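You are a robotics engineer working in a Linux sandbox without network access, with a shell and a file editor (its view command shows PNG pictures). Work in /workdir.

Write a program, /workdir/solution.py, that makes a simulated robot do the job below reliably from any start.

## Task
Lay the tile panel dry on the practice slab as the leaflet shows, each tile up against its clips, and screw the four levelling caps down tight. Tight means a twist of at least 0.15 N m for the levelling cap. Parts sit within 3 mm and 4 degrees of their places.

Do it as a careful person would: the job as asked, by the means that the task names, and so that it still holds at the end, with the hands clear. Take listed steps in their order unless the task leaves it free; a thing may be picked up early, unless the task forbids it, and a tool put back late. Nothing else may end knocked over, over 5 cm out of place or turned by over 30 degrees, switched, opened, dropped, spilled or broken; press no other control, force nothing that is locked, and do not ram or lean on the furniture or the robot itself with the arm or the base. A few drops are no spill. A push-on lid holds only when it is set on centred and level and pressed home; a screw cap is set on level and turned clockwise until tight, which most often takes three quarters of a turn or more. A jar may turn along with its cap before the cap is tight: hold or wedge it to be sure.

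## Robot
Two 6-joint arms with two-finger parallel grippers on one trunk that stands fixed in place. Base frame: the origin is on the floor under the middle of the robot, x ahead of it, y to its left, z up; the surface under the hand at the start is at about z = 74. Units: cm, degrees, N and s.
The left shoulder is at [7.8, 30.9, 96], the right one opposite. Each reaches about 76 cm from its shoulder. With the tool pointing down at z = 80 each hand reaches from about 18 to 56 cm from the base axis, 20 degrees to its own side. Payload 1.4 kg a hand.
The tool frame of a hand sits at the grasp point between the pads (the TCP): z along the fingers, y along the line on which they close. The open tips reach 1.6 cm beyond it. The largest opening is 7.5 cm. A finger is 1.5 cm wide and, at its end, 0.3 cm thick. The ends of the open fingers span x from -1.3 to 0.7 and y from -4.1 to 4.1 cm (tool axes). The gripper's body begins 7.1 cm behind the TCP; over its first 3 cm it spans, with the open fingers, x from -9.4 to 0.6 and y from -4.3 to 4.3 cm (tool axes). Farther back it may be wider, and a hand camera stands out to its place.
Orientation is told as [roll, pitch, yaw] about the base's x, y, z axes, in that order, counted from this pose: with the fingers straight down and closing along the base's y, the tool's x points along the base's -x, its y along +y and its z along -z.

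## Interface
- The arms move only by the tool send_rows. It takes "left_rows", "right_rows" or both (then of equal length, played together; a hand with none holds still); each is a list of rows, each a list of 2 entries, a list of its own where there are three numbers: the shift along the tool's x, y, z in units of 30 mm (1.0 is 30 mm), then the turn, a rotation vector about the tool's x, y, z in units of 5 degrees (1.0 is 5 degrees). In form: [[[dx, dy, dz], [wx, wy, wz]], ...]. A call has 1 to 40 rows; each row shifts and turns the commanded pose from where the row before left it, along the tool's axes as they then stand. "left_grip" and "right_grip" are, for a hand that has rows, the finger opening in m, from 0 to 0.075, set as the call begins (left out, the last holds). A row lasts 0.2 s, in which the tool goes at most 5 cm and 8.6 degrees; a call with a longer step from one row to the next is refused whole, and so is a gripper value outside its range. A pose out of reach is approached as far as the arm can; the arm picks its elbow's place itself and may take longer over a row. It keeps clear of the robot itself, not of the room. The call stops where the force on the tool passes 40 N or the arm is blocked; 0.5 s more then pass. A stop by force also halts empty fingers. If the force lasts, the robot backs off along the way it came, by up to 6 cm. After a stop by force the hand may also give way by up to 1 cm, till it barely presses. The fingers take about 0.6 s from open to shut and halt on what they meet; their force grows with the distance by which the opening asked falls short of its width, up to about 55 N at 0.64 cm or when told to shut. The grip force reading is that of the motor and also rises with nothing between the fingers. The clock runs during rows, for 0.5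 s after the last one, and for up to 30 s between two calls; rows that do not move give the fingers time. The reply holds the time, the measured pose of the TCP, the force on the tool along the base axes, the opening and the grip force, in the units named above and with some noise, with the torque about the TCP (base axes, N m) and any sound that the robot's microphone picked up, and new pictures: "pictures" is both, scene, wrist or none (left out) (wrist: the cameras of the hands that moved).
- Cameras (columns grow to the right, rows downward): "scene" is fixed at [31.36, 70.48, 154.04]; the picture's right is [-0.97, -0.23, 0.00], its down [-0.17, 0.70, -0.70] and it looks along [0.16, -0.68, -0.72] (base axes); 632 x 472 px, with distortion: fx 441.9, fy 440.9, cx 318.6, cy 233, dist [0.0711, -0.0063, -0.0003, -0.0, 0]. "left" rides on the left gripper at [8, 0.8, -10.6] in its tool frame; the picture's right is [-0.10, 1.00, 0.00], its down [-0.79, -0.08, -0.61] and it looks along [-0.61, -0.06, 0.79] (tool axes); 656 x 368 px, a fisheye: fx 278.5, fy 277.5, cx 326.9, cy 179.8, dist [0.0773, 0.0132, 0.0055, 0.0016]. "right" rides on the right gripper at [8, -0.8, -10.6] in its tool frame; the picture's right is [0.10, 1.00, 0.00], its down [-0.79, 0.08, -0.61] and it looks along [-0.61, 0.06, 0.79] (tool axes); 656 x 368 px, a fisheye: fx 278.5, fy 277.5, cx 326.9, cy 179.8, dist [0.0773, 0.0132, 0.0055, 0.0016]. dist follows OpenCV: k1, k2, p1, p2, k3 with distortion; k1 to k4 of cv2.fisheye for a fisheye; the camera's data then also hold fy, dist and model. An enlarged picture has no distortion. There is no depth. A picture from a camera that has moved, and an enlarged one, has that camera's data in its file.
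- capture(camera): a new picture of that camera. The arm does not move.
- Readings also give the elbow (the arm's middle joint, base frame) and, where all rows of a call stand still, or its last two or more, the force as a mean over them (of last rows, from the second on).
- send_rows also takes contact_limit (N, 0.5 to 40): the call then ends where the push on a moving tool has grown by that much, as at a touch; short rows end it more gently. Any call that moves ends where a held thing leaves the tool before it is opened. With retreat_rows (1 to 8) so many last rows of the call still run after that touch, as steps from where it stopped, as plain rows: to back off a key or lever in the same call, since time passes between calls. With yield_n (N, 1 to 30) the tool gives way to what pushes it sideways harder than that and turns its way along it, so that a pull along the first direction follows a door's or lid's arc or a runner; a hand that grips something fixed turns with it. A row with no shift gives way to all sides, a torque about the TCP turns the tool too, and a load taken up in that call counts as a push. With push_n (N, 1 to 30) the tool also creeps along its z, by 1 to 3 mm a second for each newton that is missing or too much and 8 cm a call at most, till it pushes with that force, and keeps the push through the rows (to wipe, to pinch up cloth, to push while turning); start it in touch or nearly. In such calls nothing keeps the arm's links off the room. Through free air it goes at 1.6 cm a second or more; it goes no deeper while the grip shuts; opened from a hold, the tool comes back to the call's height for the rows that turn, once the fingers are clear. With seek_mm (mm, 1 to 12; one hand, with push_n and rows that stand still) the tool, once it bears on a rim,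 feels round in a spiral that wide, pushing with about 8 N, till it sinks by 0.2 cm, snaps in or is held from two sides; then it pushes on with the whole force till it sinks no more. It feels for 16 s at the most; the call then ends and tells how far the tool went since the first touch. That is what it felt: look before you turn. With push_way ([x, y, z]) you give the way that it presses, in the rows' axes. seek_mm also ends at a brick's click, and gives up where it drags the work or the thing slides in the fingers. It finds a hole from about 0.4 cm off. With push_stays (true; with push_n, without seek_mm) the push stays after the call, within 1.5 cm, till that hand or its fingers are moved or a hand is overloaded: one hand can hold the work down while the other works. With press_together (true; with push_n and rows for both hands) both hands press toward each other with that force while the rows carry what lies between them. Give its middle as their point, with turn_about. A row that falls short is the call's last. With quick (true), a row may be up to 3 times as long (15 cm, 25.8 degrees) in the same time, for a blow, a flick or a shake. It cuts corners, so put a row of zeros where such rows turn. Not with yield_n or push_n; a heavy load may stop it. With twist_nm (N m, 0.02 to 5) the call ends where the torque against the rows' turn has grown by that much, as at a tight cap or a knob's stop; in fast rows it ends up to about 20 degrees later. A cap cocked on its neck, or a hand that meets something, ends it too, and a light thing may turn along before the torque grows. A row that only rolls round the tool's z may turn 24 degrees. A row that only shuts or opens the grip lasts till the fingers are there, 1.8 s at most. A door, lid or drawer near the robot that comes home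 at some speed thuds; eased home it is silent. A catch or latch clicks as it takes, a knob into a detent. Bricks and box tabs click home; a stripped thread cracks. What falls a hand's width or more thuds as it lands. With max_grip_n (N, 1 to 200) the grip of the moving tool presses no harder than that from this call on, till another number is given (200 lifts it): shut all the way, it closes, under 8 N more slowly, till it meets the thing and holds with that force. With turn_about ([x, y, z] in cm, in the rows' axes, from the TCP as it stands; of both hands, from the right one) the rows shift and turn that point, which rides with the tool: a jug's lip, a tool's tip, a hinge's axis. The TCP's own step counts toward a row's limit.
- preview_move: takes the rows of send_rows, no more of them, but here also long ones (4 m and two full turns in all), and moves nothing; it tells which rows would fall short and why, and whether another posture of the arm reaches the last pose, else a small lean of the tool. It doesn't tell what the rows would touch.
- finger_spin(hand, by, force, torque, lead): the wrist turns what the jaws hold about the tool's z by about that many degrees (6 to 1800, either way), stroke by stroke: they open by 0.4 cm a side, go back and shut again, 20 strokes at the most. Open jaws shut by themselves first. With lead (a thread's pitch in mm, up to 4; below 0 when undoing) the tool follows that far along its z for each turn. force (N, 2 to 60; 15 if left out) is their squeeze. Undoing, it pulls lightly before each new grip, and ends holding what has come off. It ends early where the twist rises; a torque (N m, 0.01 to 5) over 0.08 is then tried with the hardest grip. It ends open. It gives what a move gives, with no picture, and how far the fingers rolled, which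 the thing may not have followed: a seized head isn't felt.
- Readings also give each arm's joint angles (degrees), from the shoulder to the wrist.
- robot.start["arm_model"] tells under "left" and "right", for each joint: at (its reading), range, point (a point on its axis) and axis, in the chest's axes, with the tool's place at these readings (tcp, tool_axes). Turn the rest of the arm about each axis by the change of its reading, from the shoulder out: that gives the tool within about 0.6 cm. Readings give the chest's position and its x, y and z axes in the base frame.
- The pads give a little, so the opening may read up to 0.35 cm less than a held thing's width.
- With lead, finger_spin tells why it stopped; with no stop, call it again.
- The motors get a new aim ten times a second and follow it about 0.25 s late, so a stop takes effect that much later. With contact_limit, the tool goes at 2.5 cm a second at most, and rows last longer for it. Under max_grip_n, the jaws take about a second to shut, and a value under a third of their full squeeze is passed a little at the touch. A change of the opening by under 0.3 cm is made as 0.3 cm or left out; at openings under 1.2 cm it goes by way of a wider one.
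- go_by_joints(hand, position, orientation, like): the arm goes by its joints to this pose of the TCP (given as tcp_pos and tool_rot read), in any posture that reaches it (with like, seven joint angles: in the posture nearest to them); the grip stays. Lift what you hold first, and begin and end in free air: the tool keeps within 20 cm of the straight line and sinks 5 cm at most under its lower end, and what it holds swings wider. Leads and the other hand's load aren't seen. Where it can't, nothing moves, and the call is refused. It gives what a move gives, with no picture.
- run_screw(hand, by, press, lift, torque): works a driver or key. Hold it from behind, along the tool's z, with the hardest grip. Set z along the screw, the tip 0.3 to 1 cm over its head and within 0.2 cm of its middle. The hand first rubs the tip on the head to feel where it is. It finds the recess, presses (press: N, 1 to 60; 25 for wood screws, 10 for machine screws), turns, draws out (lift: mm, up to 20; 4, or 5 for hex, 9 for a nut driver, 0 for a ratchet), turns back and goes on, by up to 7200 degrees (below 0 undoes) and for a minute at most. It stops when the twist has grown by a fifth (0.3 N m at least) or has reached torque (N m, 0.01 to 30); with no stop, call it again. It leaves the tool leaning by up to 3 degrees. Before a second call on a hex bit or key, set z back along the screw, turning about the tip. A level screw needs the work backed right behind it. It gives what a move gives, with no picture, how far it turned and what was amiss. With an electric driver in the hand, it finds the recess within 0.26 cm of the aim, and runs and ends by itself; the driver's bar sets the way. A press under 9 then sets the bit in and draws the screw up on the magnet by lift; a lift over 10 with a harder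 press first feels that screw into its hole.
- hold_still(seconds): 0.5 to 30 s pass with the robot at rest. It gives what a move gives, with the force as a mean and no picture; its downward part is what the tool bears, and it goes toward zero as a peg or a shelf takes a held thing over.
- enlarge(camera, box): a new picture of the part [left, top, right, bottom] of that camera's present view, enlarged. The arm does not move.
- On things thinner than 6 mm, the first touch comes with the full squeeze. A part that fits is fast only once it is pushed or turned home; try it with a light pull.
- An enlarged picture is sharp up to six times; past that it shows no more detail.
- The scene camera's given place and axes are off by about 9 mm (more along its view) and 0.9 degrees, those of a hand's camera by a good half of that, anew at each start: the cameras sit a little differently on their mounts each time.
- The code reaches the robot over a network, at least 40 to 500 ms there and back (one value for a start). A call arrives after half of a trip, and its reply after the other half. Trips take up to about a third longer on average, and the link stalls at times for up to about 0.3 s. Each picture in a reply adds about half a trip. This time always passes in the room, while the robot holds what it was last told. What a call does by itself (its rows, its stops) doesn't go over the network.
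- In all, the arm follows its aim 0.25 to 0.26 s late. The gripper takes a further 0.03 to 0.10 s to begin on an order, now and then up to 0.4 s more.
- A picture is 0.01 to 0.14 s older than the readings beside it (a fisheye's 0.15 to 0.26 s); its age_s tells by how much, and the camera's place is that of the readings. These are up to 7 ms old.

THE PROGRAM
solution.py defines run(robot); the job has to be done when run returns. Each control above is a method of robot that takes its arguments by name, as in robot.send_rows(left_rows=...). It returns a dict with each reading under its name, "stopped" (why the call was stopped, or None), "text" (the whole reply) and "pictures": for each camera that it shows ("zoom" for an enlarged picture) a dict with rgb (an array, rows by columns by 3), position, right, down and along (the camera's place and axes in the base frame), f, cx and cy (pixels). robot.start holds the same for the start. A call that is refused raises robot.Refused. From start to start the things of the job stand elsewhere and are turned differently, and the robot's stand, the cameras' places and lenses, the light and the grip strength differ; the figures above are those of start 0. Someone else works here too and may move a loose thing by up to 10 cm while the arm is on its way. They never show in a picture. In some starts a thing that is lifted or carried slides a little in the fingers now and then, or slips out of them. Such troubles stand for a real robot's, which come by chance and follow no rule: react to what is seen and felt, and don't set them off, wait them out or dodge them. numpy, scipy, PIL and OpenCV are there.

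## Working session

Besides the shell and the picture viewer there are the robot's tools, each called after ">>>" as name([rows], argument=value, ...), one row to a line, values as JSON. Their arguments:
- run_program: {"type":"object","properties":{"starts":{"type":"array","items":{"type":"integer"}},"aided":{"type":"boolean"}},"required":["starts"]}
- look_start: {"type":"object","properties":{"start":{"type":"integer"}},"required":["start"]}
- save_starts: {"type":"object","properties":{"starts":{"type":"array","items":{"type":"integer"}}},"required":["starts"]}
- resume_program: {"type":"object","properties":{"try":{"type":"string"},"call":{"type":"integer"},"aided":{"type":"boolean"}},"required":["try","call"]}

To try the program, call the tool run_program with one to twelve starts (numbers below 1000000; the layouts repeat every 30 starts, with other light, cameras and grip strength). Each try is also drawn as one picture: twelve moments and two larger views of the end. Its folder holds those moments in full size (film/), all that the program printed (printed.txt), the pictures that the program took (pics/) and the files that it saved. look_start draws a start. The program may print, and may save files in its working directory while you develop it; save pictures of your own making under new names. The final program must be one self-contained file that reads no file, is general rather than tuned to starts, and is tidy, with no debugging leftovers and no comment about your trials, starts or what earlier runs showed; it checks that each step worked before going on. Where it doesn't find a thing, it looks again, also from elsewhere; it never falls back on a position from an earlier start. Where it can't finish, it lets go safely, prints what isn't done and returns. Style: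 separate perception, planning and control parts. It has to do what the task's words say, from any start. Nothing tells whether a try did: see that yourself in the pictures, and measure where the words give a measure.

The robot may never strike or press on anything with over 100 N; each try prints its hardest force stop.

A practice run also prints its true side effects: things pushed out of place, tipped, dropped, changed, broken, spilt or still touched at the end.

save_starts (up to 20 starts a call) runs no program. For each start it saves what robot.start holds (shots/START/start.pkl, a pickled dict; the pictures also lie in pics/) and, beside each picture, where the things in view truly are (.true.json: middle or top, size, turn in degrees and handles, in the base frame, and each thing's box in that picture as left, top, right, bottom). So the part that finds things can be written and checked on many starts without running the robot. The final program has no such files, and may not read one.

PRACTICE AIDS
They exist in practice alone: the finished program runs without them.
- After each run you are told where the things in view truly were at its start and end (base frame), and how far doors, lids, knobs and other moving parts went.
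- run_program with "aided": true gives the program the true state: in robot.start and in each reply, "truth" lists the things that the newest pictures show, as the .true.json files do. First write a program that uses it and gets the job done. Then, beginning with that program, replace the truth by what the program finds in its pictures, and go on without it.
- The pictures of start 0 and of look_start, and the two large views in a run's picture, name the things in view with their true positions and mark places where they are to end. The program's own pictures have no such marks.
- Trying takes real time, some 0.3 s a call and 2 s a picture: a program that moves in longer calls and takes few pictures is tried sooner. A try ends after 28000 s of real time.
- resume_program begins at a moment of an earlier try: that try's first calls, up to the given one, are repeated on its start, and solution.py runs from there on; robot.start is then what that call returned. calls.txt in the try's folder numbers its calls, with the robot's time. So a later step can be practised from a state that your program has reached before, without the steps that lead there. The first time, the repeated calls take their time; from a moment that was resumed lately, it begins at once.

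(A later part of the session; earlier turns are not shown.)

```bash
cd /workdir/dev; cat src/70_arm.py src/80_skills.py
```

```text
# =============================================================================
# Control: moving a soft arm whose joints stick
# =============================================================================

ROW_SHIFT, ROW_TURN, MOST_ROWS = 30.0 / 10, 5.0, 40
OUT_OF_REACH = "out of reach"
JOINT_STIFFNESS = np.array([0.7, 1.4, 1.4, 0.11, 0.11, 0.11])


def read_pose(reply, hand):
    rotation = Rotation.from_euler("xyz", reply[hand + "_tool_rot"], degrees=True).as_matrix()
    return pose(reply[hand + "_tcp_pos"], rotation @ FINGERS_DOWN)


def eased(count):
    """Shares of a way for that many rows, starting and ending gently."""
    speeds = np.minimum(np.minimum(np.arange(1, count + 1), np.arange(count, 0, -1)), 3)
    return np.cumsum(speeds) / speeds.sum()


class Stopped(Exception):
    """The robot has ended a move by itself: the hand met something, or lost what it held."""


class Lag:
    """By how many degrees each joint trails its command, learnt by a Kalman filter for each.

    The terms are a middle, the friction against either way, the growth of both with the lever of
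    the hand's weight, and the sag under a load."""

    USUAL = [(0.03, -0.13, -0.38, 0.08, -0.03, 0.03), (0.35, 1.47, 0.9, 0.75, 0.7, 0.63),
             (0.0, -0.1, 0.0, 0.0, 0.35, 0.0), (0.0, 0.28, 0.0, 0.15, 0.0, 0.0), (1.0,) * 6]
    SIGMAS = [(0.1, 0.12, 0.22, 0.15, 0.07, 0.1), (0.05, 0.07, 0.1, 0.1, 0.05, 0.06),
              (0.0, 0.1, 0.25, 0.2, 0.15, 0.0), (0.0, 0.05, 0.2, 0.1, 0.05, 0.0), (0.35,) * 6]
    SCATTER = np.array([0.12, 0.22, 0.33, 0.26, 0.13, 0.14])

    def __init__(self):
        self.weights = np.array(self.USUAL).T
        self.spread = np.array([np.diag(sigmas ** 2) for sigmas in np.array(self.SIGMAS).T])

    @staticmethod
    def terms(directions, levers, sag):
        return np.stack([np.ones(6), directions, levers / 10, directions * levers / 10, sag], 1)

    def lead(self, *state):
        return (self.weights * self.terms(*state)).sum(axis=1)

    def learn(self, trails, directions, levers, sag):
        terms = self.terms(directions, levers, sag)
        misfits = trails - (self.weights * terms).sum(axis=1)
        for j in np.flatnonzero(directions):
            shared = self.spread[j] @ terms[j]
            expected = terms[j] @ shared + self.SCATTER[j] ** 2
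            gain = shared / max(expected, misfits[j] ** 2 / 6)
            self.weights[j] += gain * misfits[j]
            self.spread[j] -= np.outer(gain, shared)


class Arm:
    """One arm. It leads its commands by the joints' lag, and by what they give under a force.

    load is the weight in the hand and its point in the tool frame; bend is the part of the
    command that makes the tool press on something. The command is reckoned from the rows sent,
    and drifts; reckoned counts the calls since it was last set outright."""

    def __init__(self, robot, hand):
        self.robot, self.hand, self.side = robot, hand, 1 if hand == "left" else -1
        start = robot.start
        self.linkage = Linkage(self.side, start["chest position"])
        self.eye = Eye(self.linkage, start["pictures"][hand], read_pose(start, hand))
        self.calibration, self.lag = self.eye.calibration, Lag()
        self.load, self.bend, self.came, self.reckoned = None, np.zeros(6), np.zeros(6), 0
        self.aim = read_pose(start, hand)
        self.joints, self.slack = self.linkage.joints(self.aim), np.zeros(6)
        self._take(start)
        self.goal = self.posture

    @property
    def tool(self):
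        return self.calibration.tool(self.joints, self.slack)

    @property
    def posture(self):
        """The joints' readings without their play."""
        return self.joints - self.calibration.play * self.slack

    @property
    def command(self):
        return self.linkage.joints(self.aim)

    def _take(self, reply):
        """Takes up the readings of a reply; the joints and the tool's pose refine each other."""
        coarse = np.delete(reply[self.hand + "_joint angles"], 2)
        weights = 1 / np.array([0.006] * 3 + [0.03] * 3)
        slope = derivative(self.linkage.tool, coarse) * weights[:, None]
        misfit = twist_between(self.linkage.tool(coarse), read_pose(reply, self.hand)) * weights
        joints = coarse + np.linalg.solve(slope.T @ slope + np.eye(6) / 0.03 ** 2, slope.T @ misfit)
        self.slack = np.clip(self.slack + (joints - self.joints) / self.calibration.play, -1, 1)
        self.calibration.travel(joints - self.joints)
        self.joints, self.opening = joints, reply[self.hand + "_grip_width"]
        self.force, self.moment = np.array(reply[self.hand + "_contact_force"]), np.array(reply[self.hand + "_moment"])  # DEV
        return reply

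    def give(self, posture, force, point):
        """By how much the joints give when the tool exerts a force (N) at a point of its own frame."""
        slope = derivative(lambda joints: self.calibration.tool(joints, 0.0) @ pose(point), posture)
        return slope[:3].T @ np.degrees(force) / 100 / JOINT_STIFFNESS

    def _burden(self, posture):
        """The levers of the hand's weight, and the sag under the load."""
        sag = np.zeros(6) if self.load is None else self.give(posture, UP * self.load[0], self.load[1])
        return self.linkage.levers(posture), sag

    def _rows(self, aims):
        rows = []
        for aim in aims:
            step = inverse(self.aim) @ aim
            shift, spin = step[:3, 3], turn_vector(step[:3, :3])
            parts = max(1, math.ceil(norm(shift) / 4.9), math.ceil(norm(spin) / 8.5))
            for i in range(parts):
                along = turn(spin * i / parts).T @ shift / parts
                rows.append([(along / ROW_SHIFT).tolist(), (spin / parts / ROW_TURN).tolist()])
            self.aim = aim
        return rows

    def send(self, commands, opening=None, **options):
        """Plays joint commands as rows. Gives the last reply."""
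        self.came, self.reckoned = np.zeros(6), self.reckoned + 1
        rows = self._rows([self.linkage.tool(np.clip(command, LOWEST_JOINTS + 0.5, HIGHEST_JOINTS - 0.5))
                           for command in commands])
        if opening is not None:
            options[self.hand + "_grip"] = min(max(opening, 0.0), WIDEST_OPENING) / 100
        for first in range(0, len(rows), MOST_ROWS):
            try:
                reply = self._take(self.robot.send_rows(**{self.hand + "_rows": rows[first:first + MOST_ROWS]}, **options))
                reason = reply["stopped"] or (OUT_OF_REACH in reply["text"] and OUT_OF_REACH)
            except self.robot.Refused as refusal:
                reason = f"refused: {refusal}"
            if reason:
                self.take_aim()
                raise Stopped(reason)
        return reply

    def _at_ease(self):
        """The command with which the arm stays where it is and presses on nothing."""
        return self.joints + self.lag.lead(np.zeros(6), *self._burden(self.joints))

    def set_command(self, joints):
        """Sets the command outright, to joint angles near the present ones. Gives whether the robot took it."""
        aim = self.linkage.tool(joints)
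        angles = Rotation.from_matrix(aim[:3, :3] @ FINGERS_DOWN).as_euler("xyz", degrees=True)
        before = self.tool  # DEV
        try:
            self._take(self.robot.go_by_joints(hand=self.hand, position=aim[:3, 3].tolist(), orientation=angles.tolist(),
                                               like=np.insert(self.joints, 2, 0.0).tolist()))
        except self.robot.Refused:
            print("   refused")  # DEV
            return False
        REC.note(tag="sync", hand=self.hand, calls=self.reckoned, jump=twist_between(before, self.tool))  # DEV
        self.aim, self.reckoned = aim, 0
        return True

    def take_aim(self):
        """Sets the command anew where the arm stands. The robot changes it by itself whenever either arm is stopped."""
        joints = np.clip(self._at_ease(), LOWEST_JOINTS + 3, HIGHEST_JOINTS - 3)
        if not any(self.set_command(joints + lift * np.array([0, -1, 0.5, 0, 0, 0])) for lift in (0.0, 0.5, 1.5, 3.0)):
            self.aim, self.reckoned = self.linkage.tool(self.joints), math.inf
        self.goal, self.bend = self.posture, np.zeros(6)

    def cancel_drift(self, calls):
        if self.reckoned >= calls:
            self.set_command(self.command)

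    def relax(self):
        """Takes the push out of the arm, so that it stays put when it is freed."""
        self.send([self._at_ease()])
        self.goal, self.bend = self.posture, np.zeros(6)

    def follow(self, postures, speeds, opening=None, press=None, surge=0.0, **options):
        """Moves through the postures, to each at about so many cm a row. Gives the ways the joints last turned.

        press is a force and its point; it builds up on the way, and the arm then goes on from its
        last goal rather than from where it is, and so keeps its push. Between the first rows and
        the last it presses harder by surge times that force. With a limit on their squeeze among the
        options, the jaws get to their opening before the arm sets out."""
        way = np.array([self.posture if press is None else self.goal, *postures])
        bend = np.zeros(6) if press is None else self.give(way[-1], *press)
        tools = [self.linkage.tool(posture) for posture in way]
        steps = [twist_between(a, b) for a, b in zip(tools, tools[1:])]
        lengths = np.cumsum([0.0] + [max(norm(step[:3]) / speed, norm(step[3:]) / min(4 * speed, 7.5), 1e-6)
                                     for step, speed in zip(steps, np.broadcast_to(speeds, len(steps)))])
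        count = math.ceil(max(lengths[-1] + min(lengths[-1], 2), np.abs(bend - self.bend).max() / 0.8))
        shares = np.r_[0, eased(count)]
        timed = np.stack([np.interp(shares * lengths[-1], lengths, angles) for angles in way.T], 1)
        commands, directions, run = self._led(timed)
        commands += self.bend + np.outer(shares, bend - self.bend)
        for i in range(1, count if surge else 0):
            commands[i] += surge * min(i, count - i, 2) / 2 * self.give(timed[i], *press)
        try:
            self.send([self.command, *commands] if "max_grip_n" in options else commands, opening, **options)
        except Stopped as stop:
            if str(stop) == OUT_OF_REACH and not options:
                self.linkage.barred.append(way[-1])
            raise
        self.goal, self.bend = way[-1], bend
        if press is None:
            self.slack = np.where(run > 1.5, directions, self.slack)
        REC.note(tag="follow", hand=self.hand, q=self.joints, cmd=self.command, goal=self.goal, dirs=directions, run=run, bend=bend, slack=self.slack, load=self.load, press=press, tool=self.tool)  # DEV
        return directions * (run > 1.0)

    def _led(self, timed):
        """Commands that lead each joint along its timed angles. Small turns back are left out."""
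        ahead, directions, run = self.command - self.bend - timed[0], np.zeros(6), np.zeros(6)
        commands, held, burden = [], timed[0].copy(), self._burden(timed[-1])
        for i, posture in enumerate(timed[1:], 1):
            coming = np.sign(timed[i:] - timed[i - 1:-1])
            same_way = np.cumprod(coming == coming[0], axis=0).sum(axis=0)
            stretch = timed[i - 1 + same_way, np.arange(6)] - held
            going = (np.abs(stretch) > 0.08) | (coming[0] == directions)
            going &= (posture - held) * coming[0] > 0
            run = np.where(going, np.where(coming[0] == directions, run, 0) + np.abs(posture - held), run)
            directions = np.where(going, coming[0], directions)
            ahead = np.where(going, self.lag.lead(directions, *burden) + self.calibration.play * directions, ahead)
            if i == 1:
                commands.append(held + ahead)
            held = np.where(going, posture, held)
            commands.append(held + ahead)
        return np.array(commands), directions, run

    def travel(self, postures, speeds, opening=None):
        """Moves through free air, so that the lag can be learnt once the arm has come to rest.
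        If it ends far off, the command is not what it was reckoned to be."""
        self.came = self.follow(postures, speeds, opening)
        if norm(twist_between(self.linkage.tool(self.posture), self.linkage.tool(self.goal))[:3]) > 1.0:
            print("   far off", twist_between(self.linkage.tool(self.posture), self.linkage.tool(self.goal)))  # DEV
            self.take_aim()
            self.follow(postures[-1:], 1.0)

    def glide(self, tools, speeds, opening=None, press=None, **options):
        """Moves the tool along straight lines through some poses."""
        postures, paces = [], []
        start = self.tool if press is None else self.calibration.tool(self.goal, 0.0)
        for a, b, speed in zip([start, *tools], tools, np.broadcast_to(speeds, len(tools))):
            twist = twist_between(a, b)
            count = 1 + int(max(norm(twist[:3]) / 1.5, norm(twist[3:]) / 5))
            postures += [self.calibration.joints(moved(a, twist * (i + 1) / count)) for i in range(count)]
            paces += [speed] * count
        self.follow(postures, paces, opening, press, **options)

    def grip(self, opening, **options):
        self.send([self.command], opening, **options)

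    def picture(self):
        """A picture from the hand's camera once the arm has come to rest."""
        came, pictures = self.came, self.send([self.command], pictures="wrist")["pictures"]
        REC.note(tag="lag", hand=self.hand, trail=self.command - self.joints, came=came, burden=self._burden(self.joints), lead=self.lag.lead(came, *self._burden(self.joints)), weights=self.lag.weights.copy())  # DEV
        self.lag.learn(self.command - self.joints, came, *self._burden(self.joints))
        return (pictures if self.hand in pictures else self.robot.capture(camera=self.hand)["pictures"])[self.hand]

    def look(self, closely=None):
        """Takes a picture and, if points are given, an enlarged one round them."""
        look = self.eye.look([self.picture()], self.joints, self.slack, self.opening)
        if closely is not None:
            self.enlarge(look, closely)
        return look

    def enlarge(self, look, points):
        wide = look.views[0]
        pixels = wide.project(look.in_camera(points))
        half = np.clip(np.ptp(pixels, axis=0).max() / 2 + 12, 60, 150)
        middle = np.clip((pixels.min(axis=0) + pixels.max(axis=0)) / 2, half, wide.size - half)
        box = [int(v) for v in (*(middle - half), *(middle + half))]
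        look.views.append(View(self.robot.enlarge(camera=self.hand, box=box)["pictures"]["zoom"], self.eye.grey))


# =============================================================================
# Control: looking about
# =============================================================================

PARKING = (28.0, 42.0, 96.0)
FIRST_VIEWS = [((36, 12, 97), -20, 10), ((34, 22, 104), -30, 25), ((36, 4, 102), 0, 20), ((40, 26, 98), -55, 10)]
SLAB_VIEWS = [(24, -30, 10, 0), (20, -85, 0, 12), (22, 45, 15, -10), (19, 0, 28, 0)]
BOARD_VIEWS = [(6, 26, 10), (6, 38, 10), (-13, 38, 0), (-13, 26, 0)]
CLOSE_VIEWS = [(-80, 0), (0, 0), (-45, 15), (40, 10)]


class Lookout:
    """Both arms, one at a time, and the scene that they keep in view. held is the part in the
    busy arm's hand and grip tells how it sits there; taken tells how it sat when it was taken, or last slid."""

    def __init__(self, robot):
        self.arms = [Arm(robot, hand) for hand in ("left", "right")]
        self.scene = Scene()
        self.busy = list(self.arms)
        self.held = self.grip = self.taken = None

    def _move(self, arm, posture, opening=None):
        points = [finger_points(*sorted((round(arm.opening, 1), round(opening or arm.opening, 1)))), HAND_BODY]
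        if self.held is not None:
            shape = self.held.kind.shape
            points.append(apply(inverse(self.grip.tool), np.r_[shape.corners, shape.points]))
        way = passage(arm.calibration, Terrain(self.scene.others(self.held)), arm.posture, posture, np.concatenate(points))
        arm.travel(way, [2.5] + [3.0 if self.held else 4.0] * (len(way) - 3) + [1.2, 1.2], opening)

    def park(self, arm):
        self._move(arm, arm.linkage.joints(pose(np.multiply(PARKING, (1, arm.side, 1)), tool_rotation(0))))
        self.busy.remove(arm)

    def use(self, arm):
        for other in [other for other in self.busy if other is not arm]:
            self.park(other)
        if arm not in self.busy:
            arm.take_aim()
        self.busy = [arm]

    def travel(self, arm, tool, opening=None):
        self.use(arm)
        if self.held is None:
            arm.cancel_drift(20)
        self._move(arm, arm.calibration.joints(tool), opening)

    def look(self, arm, closely=None):
        """Takes pictures, and corrects the arm's calibration if the slab shows in them."""
        look = arm.look(closely)
        if self.held is not None:
            self.held.pose = look.tool @ inverse(self.grip.tool)
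        before = look.tool  # DEV
        look.anchored = arm.eye.learn_from_slab(look, self.scene.parts)
        REC.note(tag="look", hand=arm.hand, eye=look.eye, tool=look.tool, pred=before, ok=look.anchored, fit=arm.eye.last and (arm.eye.last.agreement, arm.eye.last.seen), grey=arm.eye.grey, w=look.opening, nv=len(look.views), parts=[(p.kind.name, p.pose, p.placed) for p in self.scene.parts])  # DEV
        return look

    def view(self, arm, point, distance, yaw, tilt, roll=0.0, closely=None):
        """A look at a point, or None where the arm can't get one."""
        tool = viewpoint(arm.calibration, np.array(point, float), distance, yaw, tilt, roll)
        if tool is None:
            return None
        self.travel(arm, tool, WIDEST_OPENING)
        return self.look(arm, closely)

    def find_slab(self, arm):
        self.use(arm)
        for position, yaw, tilt in FIRST_VIEWS:
            if arm.eye.knows_slab:
                break
            tool = pose(np.multiply(position, (1, arm.side, 1)), tool_rotation(yaw * arm.side, tilt))
            self._move(arm, arm.linkage.joints(tool), WIDEST_OPENING)
            arm.eye.find_slab(arm.picture(), arm.joints, arm.slack, arm.opening)
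        return arm.eye.knows_slab

    def calibrate(self, arm):
        """Learns the arm's errors from looks at the slab and at its own fingers."""
        fingers_seen = 0
        for distance, yaw, tilt, roll in SLAB_VIEWS:
            look = self.view(arm, (0, 3 * arm.side, 0), distance, yaw * arm.side, tilt, roll * arm.side)
            if look is not None and fingers_seen < 2:
                arm.enlarge(look, apply(look.tool, [(0, 4.5, 1.5), (0, -4.5, -2)]))
                fingers_seen += arm.eye.learn_from_fingers(look)

    def survey(self, arm):
        for x, y, tilt in BOARD_VIEWS:
            look = self.view(arm, (x, y * arm.side, BOARD_Z), 30, 0, tilt)
            if look is not None:
                self.scene.update(look)

    def nearest_arm(self, point):
        """The arm whose shoulder is nearest to a point; the busy one is kept unless it is much farther."""
        return min(self.arms, key=lambda arm: norm(apply(arm.calibration.base, arm.linkage.shoulder) - point)
                   - 8 * (arm in self.busy))

    def search_round(self, point, kind):
        """Looks for what is lacking of a kind: first round a point, then all over the bench.
        The longer that takes, the less sure a find has to be."""
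        spots = [np.array((x, y, BOARD_Z)) for x in (-14, 0, 14) for y in range(-45, 46, 15)]
        spots.sort(key=lambda spot: norm(spot - point))
        for count, (spot, yaw) in enumerate([(point, 0), (point, 40), (point, -40)] + [(spot, 0) for spot in spots]):
            if kind not in self.scene.lacking(0.9 - 0.04 * count):
                break
            look = self.view(self.nearest_arm(spot), spot, 26, yaw, 10)
            if look is not None:
                self.scene.update(look, kind)
            print(f"   #{REC.n} search", [(p.centre.round(1).tolist(), round(p.credit, 2)) for p in self.scene.parts if p.kind is kind and not p.placed])  # DEV
        return kind not in self.scene.lacking()

    def inspect(self, place, part, from_here=False):
        """Looks at a part from one side after another till it is plain whether it sits in a place.
        Gives None if it does not show; one that sat there before is taken to do so unless it plainly doesn't."""
        guess, level, looks, credits = part.pose, place.levelled(part), [], []
        for yaw, tilt in [(None, None)] * from_here + CLOSE_VIEWS:
            corners = apply(part.pose, part.kind.shape.corners)
            arm = self.busy[0] if yaw is None else self.nearest_arm(part.centre)
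            look = self.look(arm, corners) if yaw is None else self.view(
                arm, part.centre, 15 + part.kind.shape.radius / 2, yaw * arm.side, tilt, closely=corners)
            if look is None or not look.anchored:
                print(f"   #{REC.n} inspect", yaw, "no look" if look is None else "not anchored")  # DEV
                continue
            looks.append(look)
            credits = self.scene.refine(part, guess, level, looks)
            print(f"   #{REC.n} inspect", yaw, np.array(credits), place.error(part), "sd", np.sqrt(np.diag(part.spread)), place.admits(part), place.is_plain(part)); REC.note(tag="rest", kind=part.kind.name, pose=part.pose, place=place.pose)  # DEV
            harmless = place.admits(part) or place.gap(part) > LARGEST_GAP
            if sum(credits) > (1.0 if part.kind is TRIM else 0.75) and place.is_plain(part) and (harmless or len(credits) > 2):
                break
        if credits and (place.admits(part) or place.is_plain(part) or not part.placed):
            part.credit = max(credits)
            return place.admits(part)
        part.pose = guess
        gone = 2 * sum(self.scene.is_gone(part, look) for look in looks) > len(looks)
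        return True if part.placed and not gone else None
```

```bash
cd /workdir/dev; cat src/00_head.py src/20_things.py src/64_routes.py
```

```text
"""Lays a dry tile panel on the practice slab and screws its levelling caps tight."""

import contextlib
import functools
import itertools
import math
from dataclasses import dataclass

import cv2
import numpy as np
from scipy import linalg, ndimage
from scipy.spatial import ConvexHull
from scipy.spatial.transform import Rotation


# =============================================================================
# The things of the job. The work frame lies on the middle of the slab's top, with x across the
# slab away from the robot and y along it. A part's frame lies in the middle of its underside.
# =============================================================================

SLAB_HALF = (11.54, 17.555)
TABLE_Z, BOARD_Z = -2.2, -1.0
SLAB_Z_IN_BASE, BACK_OF_BENCH = 76.2, 15.5
ROW_PITCH, TILE_PITCH = 5.36, 10.36
POCKET_HALF, POCKET_DEPTH = (1.553, 1.849), 0.2
GROOVE_HALF, GROOVE_DEPTH, GROOVE_Y = (7.925, 0.534), 0.3, 15.996
POCKETS = [(i * ROW_PITCH / 2, j * TILE_PITCH / 2) for i in (1, -1) for j in (1, -1)]
GROOVES = [(0.0, GROOVE_Y), (0.0, -GROOVE_Y)]
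TILE_THICKNESS, STRAP_TOP, CAP_HEIGHT = 1.0, 3.12, 3.4
THREAD_LENGTH, THREAD_PITCH = 1.25, 0.3


def over_slab(points, margin=0.0):
    return (np.abs(points[..., :2]) < np.add(SLAB_HALF, margin)).all(axis=-1)


def rim(centre, half, around_hollow):
    """The four lines round an oblong on the slab's top, each with the direction off that top."""
    corners = np.array(oblong(*half, 0.0, centre))
    sides = zip(corners, np.roll(corners, -1, axis=0))
    return [(a, b, unit(np.cross(UP, b - a)) * (1 if around_hollow else -1)) for a, b in sides]


def slab_shape():
    lines = rim((0.0, 0.0), SLAB_HALF, False)
    lines += [line for centre in POCKETS for line in rim(centre, POCKET_HALF, True)]
    lines += [line for centre in GROOVES for line in rim(centre, GROOVE_HALF, True)]
    return Shape([block(*SLAB_HALF, TABLE_Z, 0.0)], 0.5, lines)


def clip_shape():
    strap = Solid(oblong(0.145, 0.73, 0.19) + oblong(0.145, 0.73, 2.86) + oblong(0.04, 0.52, STRAP_TOP))
    rib = Solid(oblong(1.31, 0.14, 0.19) + oblong(1.31, 0.14, 0.62) + oblong(1.31, 0.02, 0.8))
    return Shape([block(1.5, 1.8, 0.0, 0.17), strap, rib], 0.3)


def loop(corners, facing, outward, solid):
    """Marks round a face; the faces next to it look outward, or inward round a hole."""
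    corners = np.array(corners)
    return [(a, b, facing, unit(unit(np.cross(b - a, UP)) * outward + facing * (outward < 0)), solid)
            for a, b in zip(corners, np.roll(corners, -1, axis=0))]


def cap_shape():
    flange = Solid(ring(1.88, 0.0) + ring(1.88, 0.49) + ring(1.31, 1.08))
    body = Solid(ring(1.32, 1.08) + ring(1.32, CAP_HEIGHT))
    marks = (loop(ring(0.77, CAP_HEIGHT, 12), UP, -1, 1) + loop(ring(0.8, 0.35, 12), -UP, -1, 0)
             + loop(ring(1.88, 0.49), UP, 1, 0))
    return Shape([flange, body], 0.4, marks=marks)


def tile_shape():
    solid = Solid(oblong(2.37, 4.87, 0.0) + oblong(2.5, 5.0, 0.13) + oblong(2.5, 5.0, 0.92) + oblong(2.42, 4.92, 1.0))
    return Shape([solid], 0.5, marks=loop(oblong(2.47, 4.97, 0.97), UP, 1, 0))


def trim_shape():
    solid = Solid(oblong(7.765, 0.415, 0.0) + oblong(7.85, 0.5, 0.085) + oblong(7.85, 0.5, 1.25) + oblong(7.85, 0.45, 1.3))
    return Shape([solid], 0.17, most_points=32)


@dataclass(eq=False)
class Kind:
    """A kind of thing. Its colours are blobs in the space of log(r/g), log(b/g) and the log of
    the brightness, all against the slab's grey: each is a middle and three widths.
    growth tells by how many pixels its outline usually looks too wide."""
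    name: str
    sort: str
    shape: Shape
    colours: list
    growth: float = 0.0

    def glare(self):
        """The blobs on the way from its colour to white, where a face mirrors a light."""
        middle = np.array(self.colours[0][0])
        widths = (0.045, 0.06, 0.2) + np.abs(middle) * (0.08, 0.08, 0.0)
        return [(middle + share * ((0.0, 0.0, 0.2) - middle), widths) for share in (0.25, 0.5, 0.75, 1.0)]


TILE_SHAPE = tile_shape()
SLAB = Kind("slab", "slab", slab_shape(), [((0, 0, -0.1), (0.12, 0.12, 0.45))])
WHITE = Kind("white tile", "tile", TILE_SHAPE, [((0.0, 0.015, 0.13), (0.04, 0.07, 0.15)),
                                                ((0.07, -0.1, -0.35), (0.035, 0.05, 0.2))])
GREEN = Kind("green tile", "tile", TILE_SHAPE, [((-0.33, -0.12, -0.7), (0.08, 0.06, 0.35)),
                                                ((-0.16, -0.05, -0.25), (0.04, 0.04, 0.15))], -0.8)
BLACK = Kind("black tile", "tile", TILE_SHAPE, [((0.01, 0.01, -0.85), (0.035, 0.05, 0.25))], -0.35)
TRIM = Kind("edge trim", "trim", trim_shape(),
            [((0.2, -0.6, -0.35), (0.04, 0.07, 0.3)), ((0.38, -0.9, -0.8), (0.06, 0.15, 0.3))])
CLIP = Kind("levelling clip", "clip", clip_shape(), [((0.24, -1.55, -0.55), (0.06, 0.3, 0.4)),
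                                                    ((0.1, -0.95, -0.15), (0.05, 0.15, 0.25))])
CAP = Kind("levelling cap", "cap", cap_shape(), [((1.1, -0.17, -0.95), (0.17, 0.13, 0.4)),
                                                ((1.0, -0.1, -1.9), (0.17, 0.13, 0.3))])
STOCK = {CLIP: 4, CAP: 4, GREEN: 4, WHITE: 4, BLACK: 1, TRIM: 2}


@dataclass(eq=False)
class Part:
    kind: Kind
    pose: np.ndarray
    spread: np.ndarray = None
    credit: float = 0.0
    placed: bool = False

    @property
    def centre(self):
        return apply(self.pose, self.kind.shape.centre)

    def distance(self, points):
        return self.kind.shape.distance(apply(inverse(self.pose), points))


# A finger in the tool frame, with y counted outward from its pad. Its sections, from the tip on,
# are z, least x, greatest x and thickness; its outline is the one that the hand's camera sees.
FINGER_TIP = 1.46
FINGER_SECTIONS = [(FINGER_TIP, -0.6, 0.6, 0.28), (-1.4, -3.1, 0.6, 0.76), (-4.0, -6.0, 0.6, 1.9),
                   (-4.7, -9.4, 0.6, 2.2), (-6.6, -9.4, 0.6, 2.5)]
FINGER_OUTLINE = [(-3.98, 0.148, -2.53), (-1.86, 0.004, -0.15), (-0.557, 0.0, 1.297), (-0.228, 0.003, 1.336),
                  (0.488, 0.006, 1.342), (0.598, 0.234, 1.339), (0.567, 0.311, 1.155), (0.581, 0.759, -1.403),
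                  (0.603, 1.46, -3.12)]
WIDEST_OPENING = 7.5


@functools.lru_cache(maxsize=64)
def hand_shape(opening):
    """The gripper with its fingers that far open, in the tool frame."""
    def corners(side, z, least, greatest, thickness):
        return [(x, side * (opening / 2 + y), z) for x in (least, greatest) for y in (0, thickness)]

    fingers = [Solid(corners(side, *a) + corners(side, *b))
               for side in (1, -1) for a, b in zip(FINGER_SECTIONS, FINGER_SECTIONS[1:])]
    return Shape(fingers + [block(5.1, 4.3, -10.1, -6.1, (-4.4, 0.0))], 0.4)


def open_fingers(opening):
    lines = []
    for side in (1, -1):
        points = (np.array(FINGER_OUTLINE) + Y_AXIS * opening / 2) * (1, side, 1)
        outward = [-side * Y_AXIS] * 4 + [UP] + [side * Y_AXIS] * 3
        lines += zip(points, points[1:], outward)
    shape = Shape([block(2.0, opening / 2, -3.0, 1.4)], 0.15, lines)
    return Kind("fingers", "hand", shape, [((0, 0, -1.5), (0.2, 0.2, 0.5))])


# =============================================================================
# Planning: which arm takes a part how, and where it is set down in between if it has to be
# =============================================================================

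PICK_GAPS, RELEASE_GAP, RELAY_COST = ((0.65, 0.0), (0.25, 1.0)), 0.2, 2.0


def backed_off(tools, height):
    """Poses above others, in the plane of the pads."""
    closing = tools[..., :3, 1]
    return shifted(tools, unit(UP - closing * closing[..., 2:]) * height)


def pick_hover(tools):
    return backed_off(tools, 5.0)


def unlikeness(tools, tool):
    """How much poses differ from one; a cm counts like ten degrees."""
    return np.linalg.norm((tools - tool) * (4, 4, 4, 1), axis=(-2, -1))


def pick_costs(calibration, terrain, tools, grip, gap):
    costs = np.maximum(strain(calibration, tools), strain(calibration, pick_hover(tools))) + tools[..., 2, 1] ** 2
    costs[tools[..., 2, 2] > -0.4] = np.inf
    possible = np.isfinite(costs)
    costs[possible] += terrain.crowding(tools[possible], grip.width, grip.opening(gap))
    return costs


def put_costs(calibration, terrain, tools, grip):
    """Costs of ways, given by the tool's poses along them in the last axis but two."""
    costs = strain(calibration, tools).max(axis=-1)
    possible = np.isfinite(costs)
    costs[possible] += terrain.crowding(tools[possible][:, -1], grip.width, grip.opening(RELEASE_GAP))
    return costs


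def spare_spots(part, terrain, loose):
    """Poses in which a part can rest on the slab or on laid tiles, and a cost for each.
    They had better keep clear of some loose parts."""
    shape, lying = part.kind.shape, part.kind.sort in ("cap", "clip") and lean_of(part.pose) > 60
    rotations = [turn(UP * yaw) for yaw in range(0, 180, {"cap": 180, "clip": 45}.get(part.kind.sort, 30))]
    rotations += [turn(UP * yaw) @ part.pose[:3, :3] for yaw in range(0, 360, 30) if lying]
    spots, costs = [], []
    for rotation in rotations:
        skin = (shape.skin[0] - shape.centre) @ rotation.T
        bottom = ((shape.corners - shape.centre) @ rotation.T)[:, 2].min()
        for x, y in itertools.product(np.arange(-8.5, 9, 2.83), np.arange(-13.5, 14, 3.0)):
            under = terrain.heights(skin + (x, y, 0))
            level = under.max()
            if (-0.1 < level < TILE_THICKNESS + 0.25 and (under > level - 0.15).mean() > 0.8
                    and terrain.heights(skin + (x, y, 0), 0.7).max() < level + 0.15):
                spots.append(pose((x, y, level - bottom) - rotation @ shape.centre, rotation))
                near = any(other.distance(skin + (x, y, level)).min() < 3 for other in loose)
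                costs.append(0.7 * (level > 0.5) + 0.5 * (under < level - 0.15).mean() + 4 * near)
    return np.array(spots).reshape(-1, 4, 4), np.array(costs)


def release_leans(kind):
    """Leans from which a part falls onto its underside when it is let go, with their costs."""
    angles = {"tile": (12,), "trim": (15, 30), "clip": (20, 38), "cap": (15, 28)}[kind.sort]
    axes = {"tile": (X_AXIS, Y_AXIS), "trim": (X_AXIS,), "clip": (X_AXIS, Y_AXIS), "cap": (Y_AXIS,)}[kind.sort]
    leans = []
    for axis, angle, sign in itertools.product(axes, angles, (1, -1)):
        leaning = pose(rotation=turn(axis * angle * sign))
        leans.append((shifted(leaning, UP * (0.1 - apply(leaning, kind.shape.corners)[:, 2].min())), 1.0 + angle / 20))
    return leans


@dataclass
class Pick:
    arm: object
    grip: Grip
    tool: np.ndarray
    opening: float
    cost: float


def grip_made(part, pick, tool, opening):
    """The grip that has come about where the fingers have shut with the tool at this pose.
    The part has squared up between the pads; a trim's width tells on which of its sides."""
    planned = inverse(pick.grip.tool)
    centre = apply(planned, part.kind.shape.centre)
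    found = turned_about(planned, Y_AXIS * twist_between(np.eye(4), inverse(tool) @ pick.tool)[4], centre)
    found, width = shifted(found, (apply(inverse(tool), part.centre) - centre) * (1, 0, 1)), pick.grip.width
    if part.kind is TRIM and (opening > 1.03) != (width > 1.1):
        found, width = leant(TRIM, found, [X_AXIS * 90])[0], 2.3 - width
    return Grip(inverse(found), width)


@dataclass
class Put:
    """poses: those of the way, turned as the part is held."""
    way: Way
    poses: np.ndarray
    cost: float
    is_final: bool


class Route:
    """The best means of bringing one part to a place: straight there, or over spare spots from
    which the other arm, or another grip, takes it on."""

    def __init__(self, arms, part, place, scene):
        self.arms, self.part, self.place, self.scene = arms, part, place, scene
        self.turns, self.holds = symmetries(part.kind), list(itertools.product(arms, grips(part.kind)))
        self.terrain = Terrain(scene.others(part))
        self.breadth, self.leans = 0, [(np.eye(4), 0.0)]
        self.spots, self.spot_costs, self.onward = np.zeros((0, 4, 4)), np.zeros(0), np.zeros(0)
        self.direct = self.remaining = np.array([self._to_place(*hold)[0].min() for hold in self.holds])
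        self.picks = self._picks()

    def _picks(self, begun=None):
        """For each hold the best way to take the part: like the pick that is begun, unlike those that have failed."""
        terrain, letdowns, picks = Terrain(self.scene.others(self.part), self.part), self.scene.letdowns_at(self.part), []
        for arm, grip in self.holds:
            tools, extras = approaches(self.part.kind, grip)
            tools = self.part.pose @ self.turns[:, None] @ tools
            if begun is not None:
                extras = extras + np.minimum(unlikeness(tools, begun.tool) / 2 + (arm is not begun.arm), 1.0)
            for letdown in letdowns:
                extras = extras + 0.5 + (letdown.hand == arm.hand) * (0.3 + 2.5 * np.exp(-(unlikeness(tools, letdown.tool) / 2.5) ** 2))
            options = [(pick_costs(arm.calibration, terrain, tools, grip, gap) + extras + extra, gap) for gap, extra in PICK_GAPS]
            costs, gap = min(options, key=lambda option: option[0].min())
            picks.append(Pick(arm, grip, tools[lowest_at(costs)], grip.opening(gap), costs.min() + grip.cost))
        return picks

    def _to_place(self, arm, grip):
        """Costs and tool poses by way and turn."""
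        ways = self.place.ways
        tools = np.array([way.poses for way in ways])[:, None] @ (self.turns @ grip.tool)[:, None]
        return put_costs(arm.calibration, self.terrain, tools, grip) + [[way.cost] for way in ways], tools

    def _to_spots(self, arm, grip):
        """Costs and final tool poses by spot, lean and turn."""
        upright = self.spots[:, 2, 2] > 0.9
        tools = self.spots[:, None, None] @ (self.turns @ np.array([lean for lean, _ in self.leans])[:, None] @ grip.tool)
        costs = put_costs(arm.calibration, self.terrain, np.stack([shifted(tools, UP * 2), tools], -3), grip)
        costs[~upright, 1:] = np.inf
        return costs + [[cost] for _, cost in self.leans], tools

    def _from_spots(self, arm, grip):
        tools = self.spots[:, None] @ (self.turns @ grip.tool)
        return pick_costs(arm.calibration, self.terrain, tools, grip, PICK_GAPS[0][0]).min(axis=1) + grip.cost

    def widen(self, cost):
        """Where a cost is too high, allows for relays first and then for letting go at a lean.
        Works out for each spare spot, and from that for each hold, the cost of the rest of the way.
        Gives whether anything has been allowed for."""
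        if self.breadth == 2 or cost < (RELAY_COST + 1.5, 9.0)[self.breadth]:
            return False
        self.breadth += 1
        if self.breadth == 1:
            loose = [other for other in self.scene.others(self.part) if not other.placed and over_slab(other.centre)]
            self.spots, self.spot_costs = spare_spots(self.part, self.terrain, loose)
        else:
            self.leans += release_leans(self.part.kind)
        if len(self.spots):
            taking = np.array([self._from_spots(*hold) for hold in self.holds])
            leaving = np.array([self._to_spots(*hold)[0].min(axis=(1, 2)) for hold in self.holds])
            for _ in range(4):
                self.onward = (taking + self.remaining[:, None]).min(axis=0) + self.spot_costs + RELAY_COST
                self.remaining = np.minimum(self.direct, (leaving + self.onward).min(axis=1))
        return True

    @property
    def cost(self):
        return min(pick.cost + remaining for pick, remaining in zip(self.picks, self.remaining))

    def pick(self):
        """The best way to take the part; None if there is none."""
        costs = [pick.cost + remaining for pick, remaining in zip(self.picks, self.remaining)]
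        return self.picks[np.argmin(costs)] if min(costs) < HOPELESS else None

    def renew(self, begun):
        """The best pick after a closer look; the one that is begun is kept unless another is much better."""
        self.terrain, self.picks = Terrain(self.scene.others(self.part)), self._picks(begun)
        return self.pick()

    def put(self, arm, grip, aside=False):
        """The best way to set the part down from a hold, if asked on a spare spot; None if there is none."""
        costs, tools = self._to_place(arm, grip)
        costs += HOPELESS * aside
        best = lowest_at(costs)
        put = Put(self.place.ways[best[0]], tools[best] @ inverse(grip.tool), costs[best], True)
        if len(self.spots):
            costs, tools = self._to_spots(arm, grip)
            costs += np.minimum(self.onward, 20.0)[:, None, None]
            best = lowest_at(costs)
            if costs[best] < put.cost:
                way = straight_down(tools[best] @ inverse(grip.tool), self.spots[best[0]])
                put = Put(way, way.poses, costs[best], False)
        if self.widen(put.cost - 0.5):
            return self.put(arm, grip, aside)
        return put if put.cost < 2 * HOPELESS else None


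def best_route(arms, candidates, scene, place):
    """The cheapest route to a place for any of some parts."""
    routes = [Route(arms, part, place, scene) for part in candidates]
    handiest = min(routes, key=lambda route: min(pick.cost for pick in route.picks))
    for _ in range(2):
        handiest.widen(min(route.cost for route in routes))
    return min(routes, key=lambda route: route.cost)
```

```bash
cd /workdir/dev; ls runs | tail -30; cat mk.sh; cat t72.py; ls exp
```

```text
#!/bin/bash
# mk.sh [experiment.py] : builds solution.py with recorder; "final" builds the clean one
cd /workdir/dev
if [ "$1" = final ]; then cat src/*.py | grep -v '# DEV$' > ../solution.py
else cat src/*.py $1 rec.py > ../solution.py; fi
python3 -m py_compile ../solution.py && wc -l ../solution.py
import glob,re,sys,numpy as np
np.set_printoptions(precision=2,suppress=True,linewidth=190)
def v(s):return np.array(list(map(float,s.split())))
rows=[]
for f in sorted(sum((glob.glob(f'/workdir/runs/{b}_*/log.txt') for b in sys.argv[2:]),[])):
    cur=None;name=''
    for l in open(f):
        m=re.match(r'#\d+ (the .*?): (left|right)',l)
        if m:name=m[1]
        m=re.match(r'  #(\d+) put True (.*)',l)
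        if m:cur=dict(run=f.split('/')[-2],n=m[1],name=name,put=m[2],sl=[],seen=None,res='retry',hover=None,grip=None);rows.append(cur);continue
        if re.match(r'  #(\d+) put False',l) or l.startswith('--'):cur=None
        if cur is None:continue
        if m:=re.match(r'   hover \[(.*?)\]',l):cur['hover']=v(m[1])[:3]
        if m:=re.match(r'   slide .* miss \[(.*?)\]',l):cur['sl'].append(v(m[1]))
        if m:=re.match(r'   #\d+ grip (\w+) (SLID)?',l):
            if cur['seen'] is None and cur['sl']:cur['grip']=m[1][0]+('S' if m[2] else '')
        if m:=re.match(r'   seen \[(.*?)\]',l):cur['seen']=v(m[1])
        if 'inspect' in l:cur['res']='ok'
        if 'NOT SEATED' in l:cur['res']='BAD'
R=[r for r in rows if sys.argv[1] in r['name'] and r['sl']]
print(len(R),{k:sum(r['res']==k for r in R) for k in('ok','retry','BAD')})
for r in R:
    z=min(s[2] for s in r['sl'])
    if z<-.3 or r['res']!='ok' or (r['seen'] is not None and r['seen'][2]>.27):print(r['run'][:3],r['run'][9:],r['n'],r['name'][4:].replace('tile in the ','').replace('row at ',''),re.search(r'yaw\S+ t\S+ r\S+',r['put'])[0],'hz',r['hover'][2],'z',np.array([s[2] for s in r['sl']]),'y',r['sl'][-1][1],r['grip'],None if r['seen'] is None else r['seen'][:4],r['res'])
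import collections
print(collections.Counter((len(r['sl']),r['res']) for r in R))
e1.py
e10.py
e2.py
e3.py
e4.py
e5.py
e6.py
e7.py
e8.py
e9.pyls: cannot access 'runs': No such file or directory
```

```bash
cd /workdir/dev; ls ../runs | sed 's/_.*//' | uniq -c | tail -8; python3 t72.py tile 016 017 018 019 | cut -c1-230 | tail -50
```

```text
      3 012
      1 013
      1 014
      1 015
     12 016
     12 017
     12 018
     12 019
432 {'ok': 392, 'retry': 39, 'BAD': 1}
016 11 244 white middle y = 10 yaw-90 t-1 r-0 hz 0.1 z [0.11 0.12 0.13 0.13 0.48 0.53 0.54 0.56] y 0.16 T [-0.17  0.3   0.69  2.45] retry
016 28 337 white far y = 0 yaw-90 t39 r-0 hz 0.1 z [-0.04 -0.  ] y 0.28 T [ 0.3   0.14  0.3  -3.89] ok
016 3 352 green far y = -10 yaw90 t46 r-0 hz 0.19 z [0.1  0.08] y 0.23 T [-0.05  0.53  0.05  0.19] retry
016 3 363 green far y = -10 yaw90 t45 r-0 hz 0.03 z [0.08 0.07] y 0.2 T [-0.04  0.56  0.01 -0.05] retry
016 3 374 green far y = -10 yaw90 t45 r-0 hz 0.23 z [0.04 0.06] y 0.27 T [-0.03  0.66  0.02 -0.25] retry
016 3 405 green far y = -10 yaw90 t46 r-0 hz -0.16 z [0.13 0.08] y -0.03 T [ 0.07  0.6   0.05 -0.4 ] retry
016 3 416 green far y = -10 yaw90 t46 r-1 hz 0.07 z [0.04 0.03] y 0.08 T [-0.15  0.62  0.02 -0.32] retry
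016 3 427 green far y = -10 yaw90 t46 r-0 hz 0.27 z [0.06 0.08] y 0.05 T [ 0.16  0.6   0.07 -0.58] retry
016 3 456 green far y = -10 yaw90 t46 r-0 hz 0.24 z [0.1  0.08] y 0.01 T [-0.07  0.6   0.04 -0.3 ] retry
016 3 473 green far y = -10 yaw90 t46 r-0 hz 0.09 z [0.06 0.04] y 0.1 T [-0.04  0.61  0.01 -0.03] retry
016 3 504 green far y = -10 yaw90 t46 r-0 hz 0.29 z [0.11 0.1 ] y 0.16 T [-0.26  0.61  0.04 -0.21] retry
016 3 706 green near y = -10 yaw-90 t20 r0 hz 0.06 z [-0.03  0.26] y 0.23 F [ 0.16  0.19  0.33 -0.45] ok
017 30 383 black middle y = 0 yaw90 t38 r0 hz 0.15 z [0.24 0.26 0.27 0.27 0.39 0.39 0.39] y 0.06 T [0.03 0.35 0.48 1.25] retry
017 37 548 green near y = 10 yaw-90 t10 r-0 hz 0.21 z [0.1  0.11] y -0.19 TS [-0.06 -0.54  0.06  1.43] retry
017 40 395 green far y = -10 yaw90 t48 r-7 hz -0.16 z [0.1 0. ] y 0.12 T [-0.07  0.56  0.04 -0.04] retry
017 40 456 green near y = -10 yaw-90 t37 r14 hz -0.18 z [-0.05 -0.05] y 0.59 T [0.25 0.59 0.   0.22] retry
017 40 467 green near y = -10 yaw-90 t37 r14 hz 0.27 z [-0.02  0.  ] y 0.49 T [ 0.18  0.45 -0.02  0.11] retry
017 40 478 green near y = -10 yaw-90 t37 r14 hz -0.02 z [-0.02 -0.02] y 0.45 T [0.15 0.44 0.01 0.24] retry
017 49 273 black middle y = 0 yaw89 t10 r-0 hz -0.04 z [0.02 0.   0.02 0.06 0.58 0.66 0.68 0.7 ] y 0.12 T [ 0.12  0.5   0.73 -0.96] retry
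018 60 224 black middle y = 0 yaw91 t36 r0 hz 0.08 z [0.05 0.06 0.07 0.06 0.33 0.42] y 0.0 T [0.12 0.27 0.52 1.16] retry
018 69 265 white middle y = -10 yaw90 t46 r0 hz -0.39 z [0.05 0.05] y 0.25 T [ 0.07  0.71  0.07 -0.17] retry
018 69 277 white middle y = -10 yaw90 t46 r0 hz 0.07 z [0.03 0.03 0.05 0.07 0.46] y 0.35 T [-0.05  0.7   0.47  1.12] retry
018 69 292 white middle y = -10 yaw90 t45 r-0 hz 0.22 z [0.07 0.05] y 0.24 T [ 0.05  0.69  0.12 -0.35] retry
018 73 251 black middle y = 0 yaw90 t31 r-0 hz 0.15 z [0.03 0.01 0.04 0.08 0.31 0.35 0.38] y 0.05 T [0.1  0.28 0.49 0.96] retry
018 75 258 white middle y = -10 yaw90 t38 r0 hz 0.23 z [0.08 0.07] y 0.25 T [-0.03  0.54  0.04  0.  ] retry
018 75 270 white middle y = -10 yaw90 t38 r0 hz 0.6 z [0.03 0.05] y 0.3 T [-0.09  0.48  0.07  0.04] retry
018 75 282 white middle y = -10 yaw90 t38 r0 hz 0.35 z [-0.    0.05] y 0.35 T [-0.04  0.49  0.06  0.08] retry
018 75 367 green far y = -10 yaw90 t45 r-7 hz -0.03 z [0.02 0.11] y 0.13 T [ 0.02  0.59  0.03 -0.02] retry
018 77 266 white middle y = -10 yaw90 t45 r-0 hz 0.12 z [0.09 0.09] y 0.15 T [ 0.13  0.66  0.11 -0.37] retry
018 77 278 white middle y = -10 yaw90 t45 r-0 hz 0.08 z [0.08 0.09 0.09 0.09 0.73] y -0.06 T [ 0.16  0.06  0.88 -0.95] retry
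018 77 293 white middle y = -10 yaw90 t45 r-0 hz -0.22 z [0.12 0.08] y 0.21 T [ 0.08  0.68  0.12 -0.55] retry
018 81 255 white middle y = -10 yaw-90 t30 r-0 hz 0.04 z [-0.01 -0.02 -0.01 -0.02  0.65  0.67  0.65  0.7 ] y -0.05 T [ 0.13 -0.44  0.85 -0.72] retry
018 81 273 white middle y = -10 yaw-90 t30 r-0 hz -0.43 z [0.05 0.03 0.06 0.12 0.67 0.69 0.68 0.7 ] y -0.09 T [ 0.19 -0.32  0.83 -1.37] retry
018 81 291 white middle y = -10 yaw-90 t30 r-0 hz 0.04 z [0.07 0.07 0.07 0.13 0.69 0.73 0.7  0.71] y -0.11 TS [ 0.1  -0.31  0.84 -1.42] retry
018 81 328 white middle y = -10 yaw-90 t30 r-0 hz 0.38 z [0.05 0.07 0.04 0.06 0.64 0.7  0.79] y -0.08 TS [ 0.22 -0.31  0.86 -1.09] retry
018 81 345 white middle y = -10 yaw-90 t29 r-0 hz -0.27 z [0.05 0.05 0.05 0.1  0.76 0.8  0.82 0.87] y -0.17 T [ 0.22 -0.3   0.92 -0.25] retry
019 102 281 white middle y = -10 yaw-90 t30 r6 hz 0.8 z [-0.05 -0.06 -0.07 -0.03  0.5   0.55  0.57  0.59] y -0.08 T [ 0.01 -0.33  0.77 -1.7 ] retry
019 102 301 white middle y = -10 yaw-90 t32 r6 hz -0.37 z [-0.08 -0.08 -0.01 -0.01  0.53  0.56  0.59] y -0.07 T [ 0.03 -0.23  0.79 -1.31] retry
019 106 216 white middle y = -10 yaw90 t-1 r-0 hz 0.1 z [0.01 0.02 0.03 0.03 0.43 0.47 0.54 0.57] y -0.02 T [-0.16 -0.23  0.69 -2.14] retry
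019 117 330 green far y = -10 yaw90 t8 r0 hz 0.16 z [0.02 0.12] y 0.21 T [-0.08  0.49  0.11 -0.93] retry
019 117 341 green far y = -10 yaw90 t6 r0 hz 0.04 z [0.06 0.1 ] y 0.31 T [-0.13  0.47  0.07 -1.55] retry
019 117 556 green near y = -10 yaw-90 t12 r1 hz -0.1 z [0.18 0.2  0.16] y -0.01 T [ 0.03  0.12  0.28 -1.55] ok
019 92 385 green far y = 10 yaw-90 t45 r7 hz -0.76 z [-0.68  0.29] y -0.24 F [ 0.01 -0.25  0.35  0.62] BAD
Counter({(2, 'ok'): 376, (2, 'retry'): 24, (3, 'ok'): 9, (8, 'retry'): 8, (7, 'retry'): 4, (4, 'ok'): 3, (5, 'retry'): 2, (8, 'ok'): 1, (6, 'ok'): 1, (6, 'retry'): 1, (5, 'ok'): 1, (7, 'ok'): 1, (2, 'BAD'): 1})
```

```bash
cd /workdir/dev; sed -e 's/^for r in R:/for r in [r for r in R if len(r["sl"])>3]:\n    print(r["run"],r["n"],r["name"][4:],r["put"][-14:],np.array([s[1] for s in r["sl"]]),np.array([s[0] for s in r["sl"]])[[0,-1]],r["res"])\nfor r in []:/' t72.py > /tmp/t72b.py; python3 /tmp/t72b.py tile 016 017 018 019 | cut -c1-200
```

```text
432 {'ok': 392, 'retry': 39, 'BAD': 1}
016_start11 211 black tile in the middle row at y = 0  [ 0. -1.  0.] [0.42 0.35 0.3  0.24 0.27 0.23 0.16 0.08] [0.03 0.07] ok
016_start11 244 white tile in the middle row at y = 10  [ 0. -1.  0.] [0.46 0.38 0.32 0.27 0.32 0.23 0.2  0.16] [-0.17 -0.2 ] retry
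017_start30 383 black tile in the middle row at y = 0  [ 0. -1.  0.] [0.25 0.2  0.11 0.06 0.15 0.09 0.06] [0.08 0.14] retry
017_start49 273 black tile in the middle row at y = 0  [ 0. -1.  0.] [0.44 0.36 0.31 0.23 0.37 0.26 0.19 0.12] [0.21 0.05] retry
017_start50 223 black tile in the middle row at y = 0  [ 0. -1.  0.] [0.27 0.18 0.13 0.1  0.13 0.05] [0.17 0.19] ok
018_start60 224 black tile in the middle row at y = 0  [ 0. -1.  0.] [ 0.25  0.19  0.1  -0.03  0.14  0.  ] [0.23 0.19] retry
018_start69 210 black tile in the middle row at y = 0  [ 0. -1.  0.] [0.19 0.12 0.05 0.05] [0.06 0.05] ok
018_start69 277 white tile in the middle row at y = -10 0.0 [0. 1. 0.] [-0.27 -0.25 -0.19 -0.14  0.35] [-0.14 -0.17] retry
018_start73 251 black tile in the middle row at y = 0  [ 0. -1.  0.] [0.28 0.28 0.19 0.14 0.19 0.1  0.05] [0.2  0.29] retry
018_start77 278 white tile in the middle row at y = -10 0.0 [0. 1. 0.] [-0.25 -0.22 -0.17 -0.15 -0.06] [0.16 0.18] retry
018_start81 255 white tile in the middle row at y = -10 0.0 [0. 1. 0.] [-0.31 -0.24 -0.17 -0.12 -0.23 -0.16 -0.13 -0.05] [0.1  0.17] retry
018_start81 273 white tile in the middle row at y = -10 0.0 [0. 1. 0.] [-0.33 -0.27 -0.2  -0.1  -0.25 -0.19 -0.13 -0.09] [0.22 0.29] retry
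018_start81 291 white tile in the middle row at y = -10 0.0 [0. 1. 0.] [-0.35 -0.3  -0.24 -0.19 -0.26 -0.21 -0.14 -0.11] [0.19 0.17] retry
018_start81 328 white tile in the middle row at y = -10 0.0 [0. 1. 0.] [-0.33 -0.28 -0.18 -0.14 -0.28 -0.2  -0.08] [0.28 0.31] retry
018_start81 345 white tile in the middle row at y = -10 0.0 [0. 1. 0.] [-0.43 -0.38 -0.31 -0.25 -0.34 -0.3  -0.23 -0.17] [0.23 0.26] retry
019_start102 281 white tile in the middle row at y = -10  [-0.  1.  0.] [-0.34 -0.28 -0.21 -0.11 -0.23 -0.18 -0.1  -0.08] [0.06 0.16] retry
019_start102 301 white tile in the middle row at y = -10  [-0.  1.  0.] [-0.32 -0.29 -0.18 -0.14 -0.21 -0.16 -0.07] [0.03 0.14] retry
019_start106 216 white tile in the middle row at y = -10 0.0 [0. 1. 0.] [-0.38 -0.32 -0.27 -0.22 -0.25 -0.16 -0.1  -0.02] [-0.21 -0.22] retry
019_start106 268 black tile in the middle row at y = 0  [ 0. -1.  0.] [0.23 0.15 0.07 0.1  0.02] [0.1 0.1] ok
019_start117 206 black tile in the middle row at y = 0  [ 0. -1.  0.] [0.29 0.22 0.14 0.05 0.18 0.13 0.06] [0.1  0.11] ok
019_start98 274 black tile in the middle row at y = 0  [ 0. -1.  0.] [ 0.19  0.13  0.08 -0.03] [0.09 0.11] ok
019_start99 217 black tile in the middle row at y = 0  [ 0. -1.  0.] [ 0.15  0.11  0.02 -0.02] [ 0.   -0.01] ok
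Counter({(2, 'ok'): 376, (2, 'retry'): 24, (3, 'ok'): 9, (8, 'retry'): 8, (7, 'retry'): 4, (4, 'ok'): 3, (5, 'retry'): 2, (8, 'ok'): 1, (6, 'ok'): 1, (6, 'retry'): 1, (5, 'ok'): 1, (7, 'ok'): 1, (2, '
```

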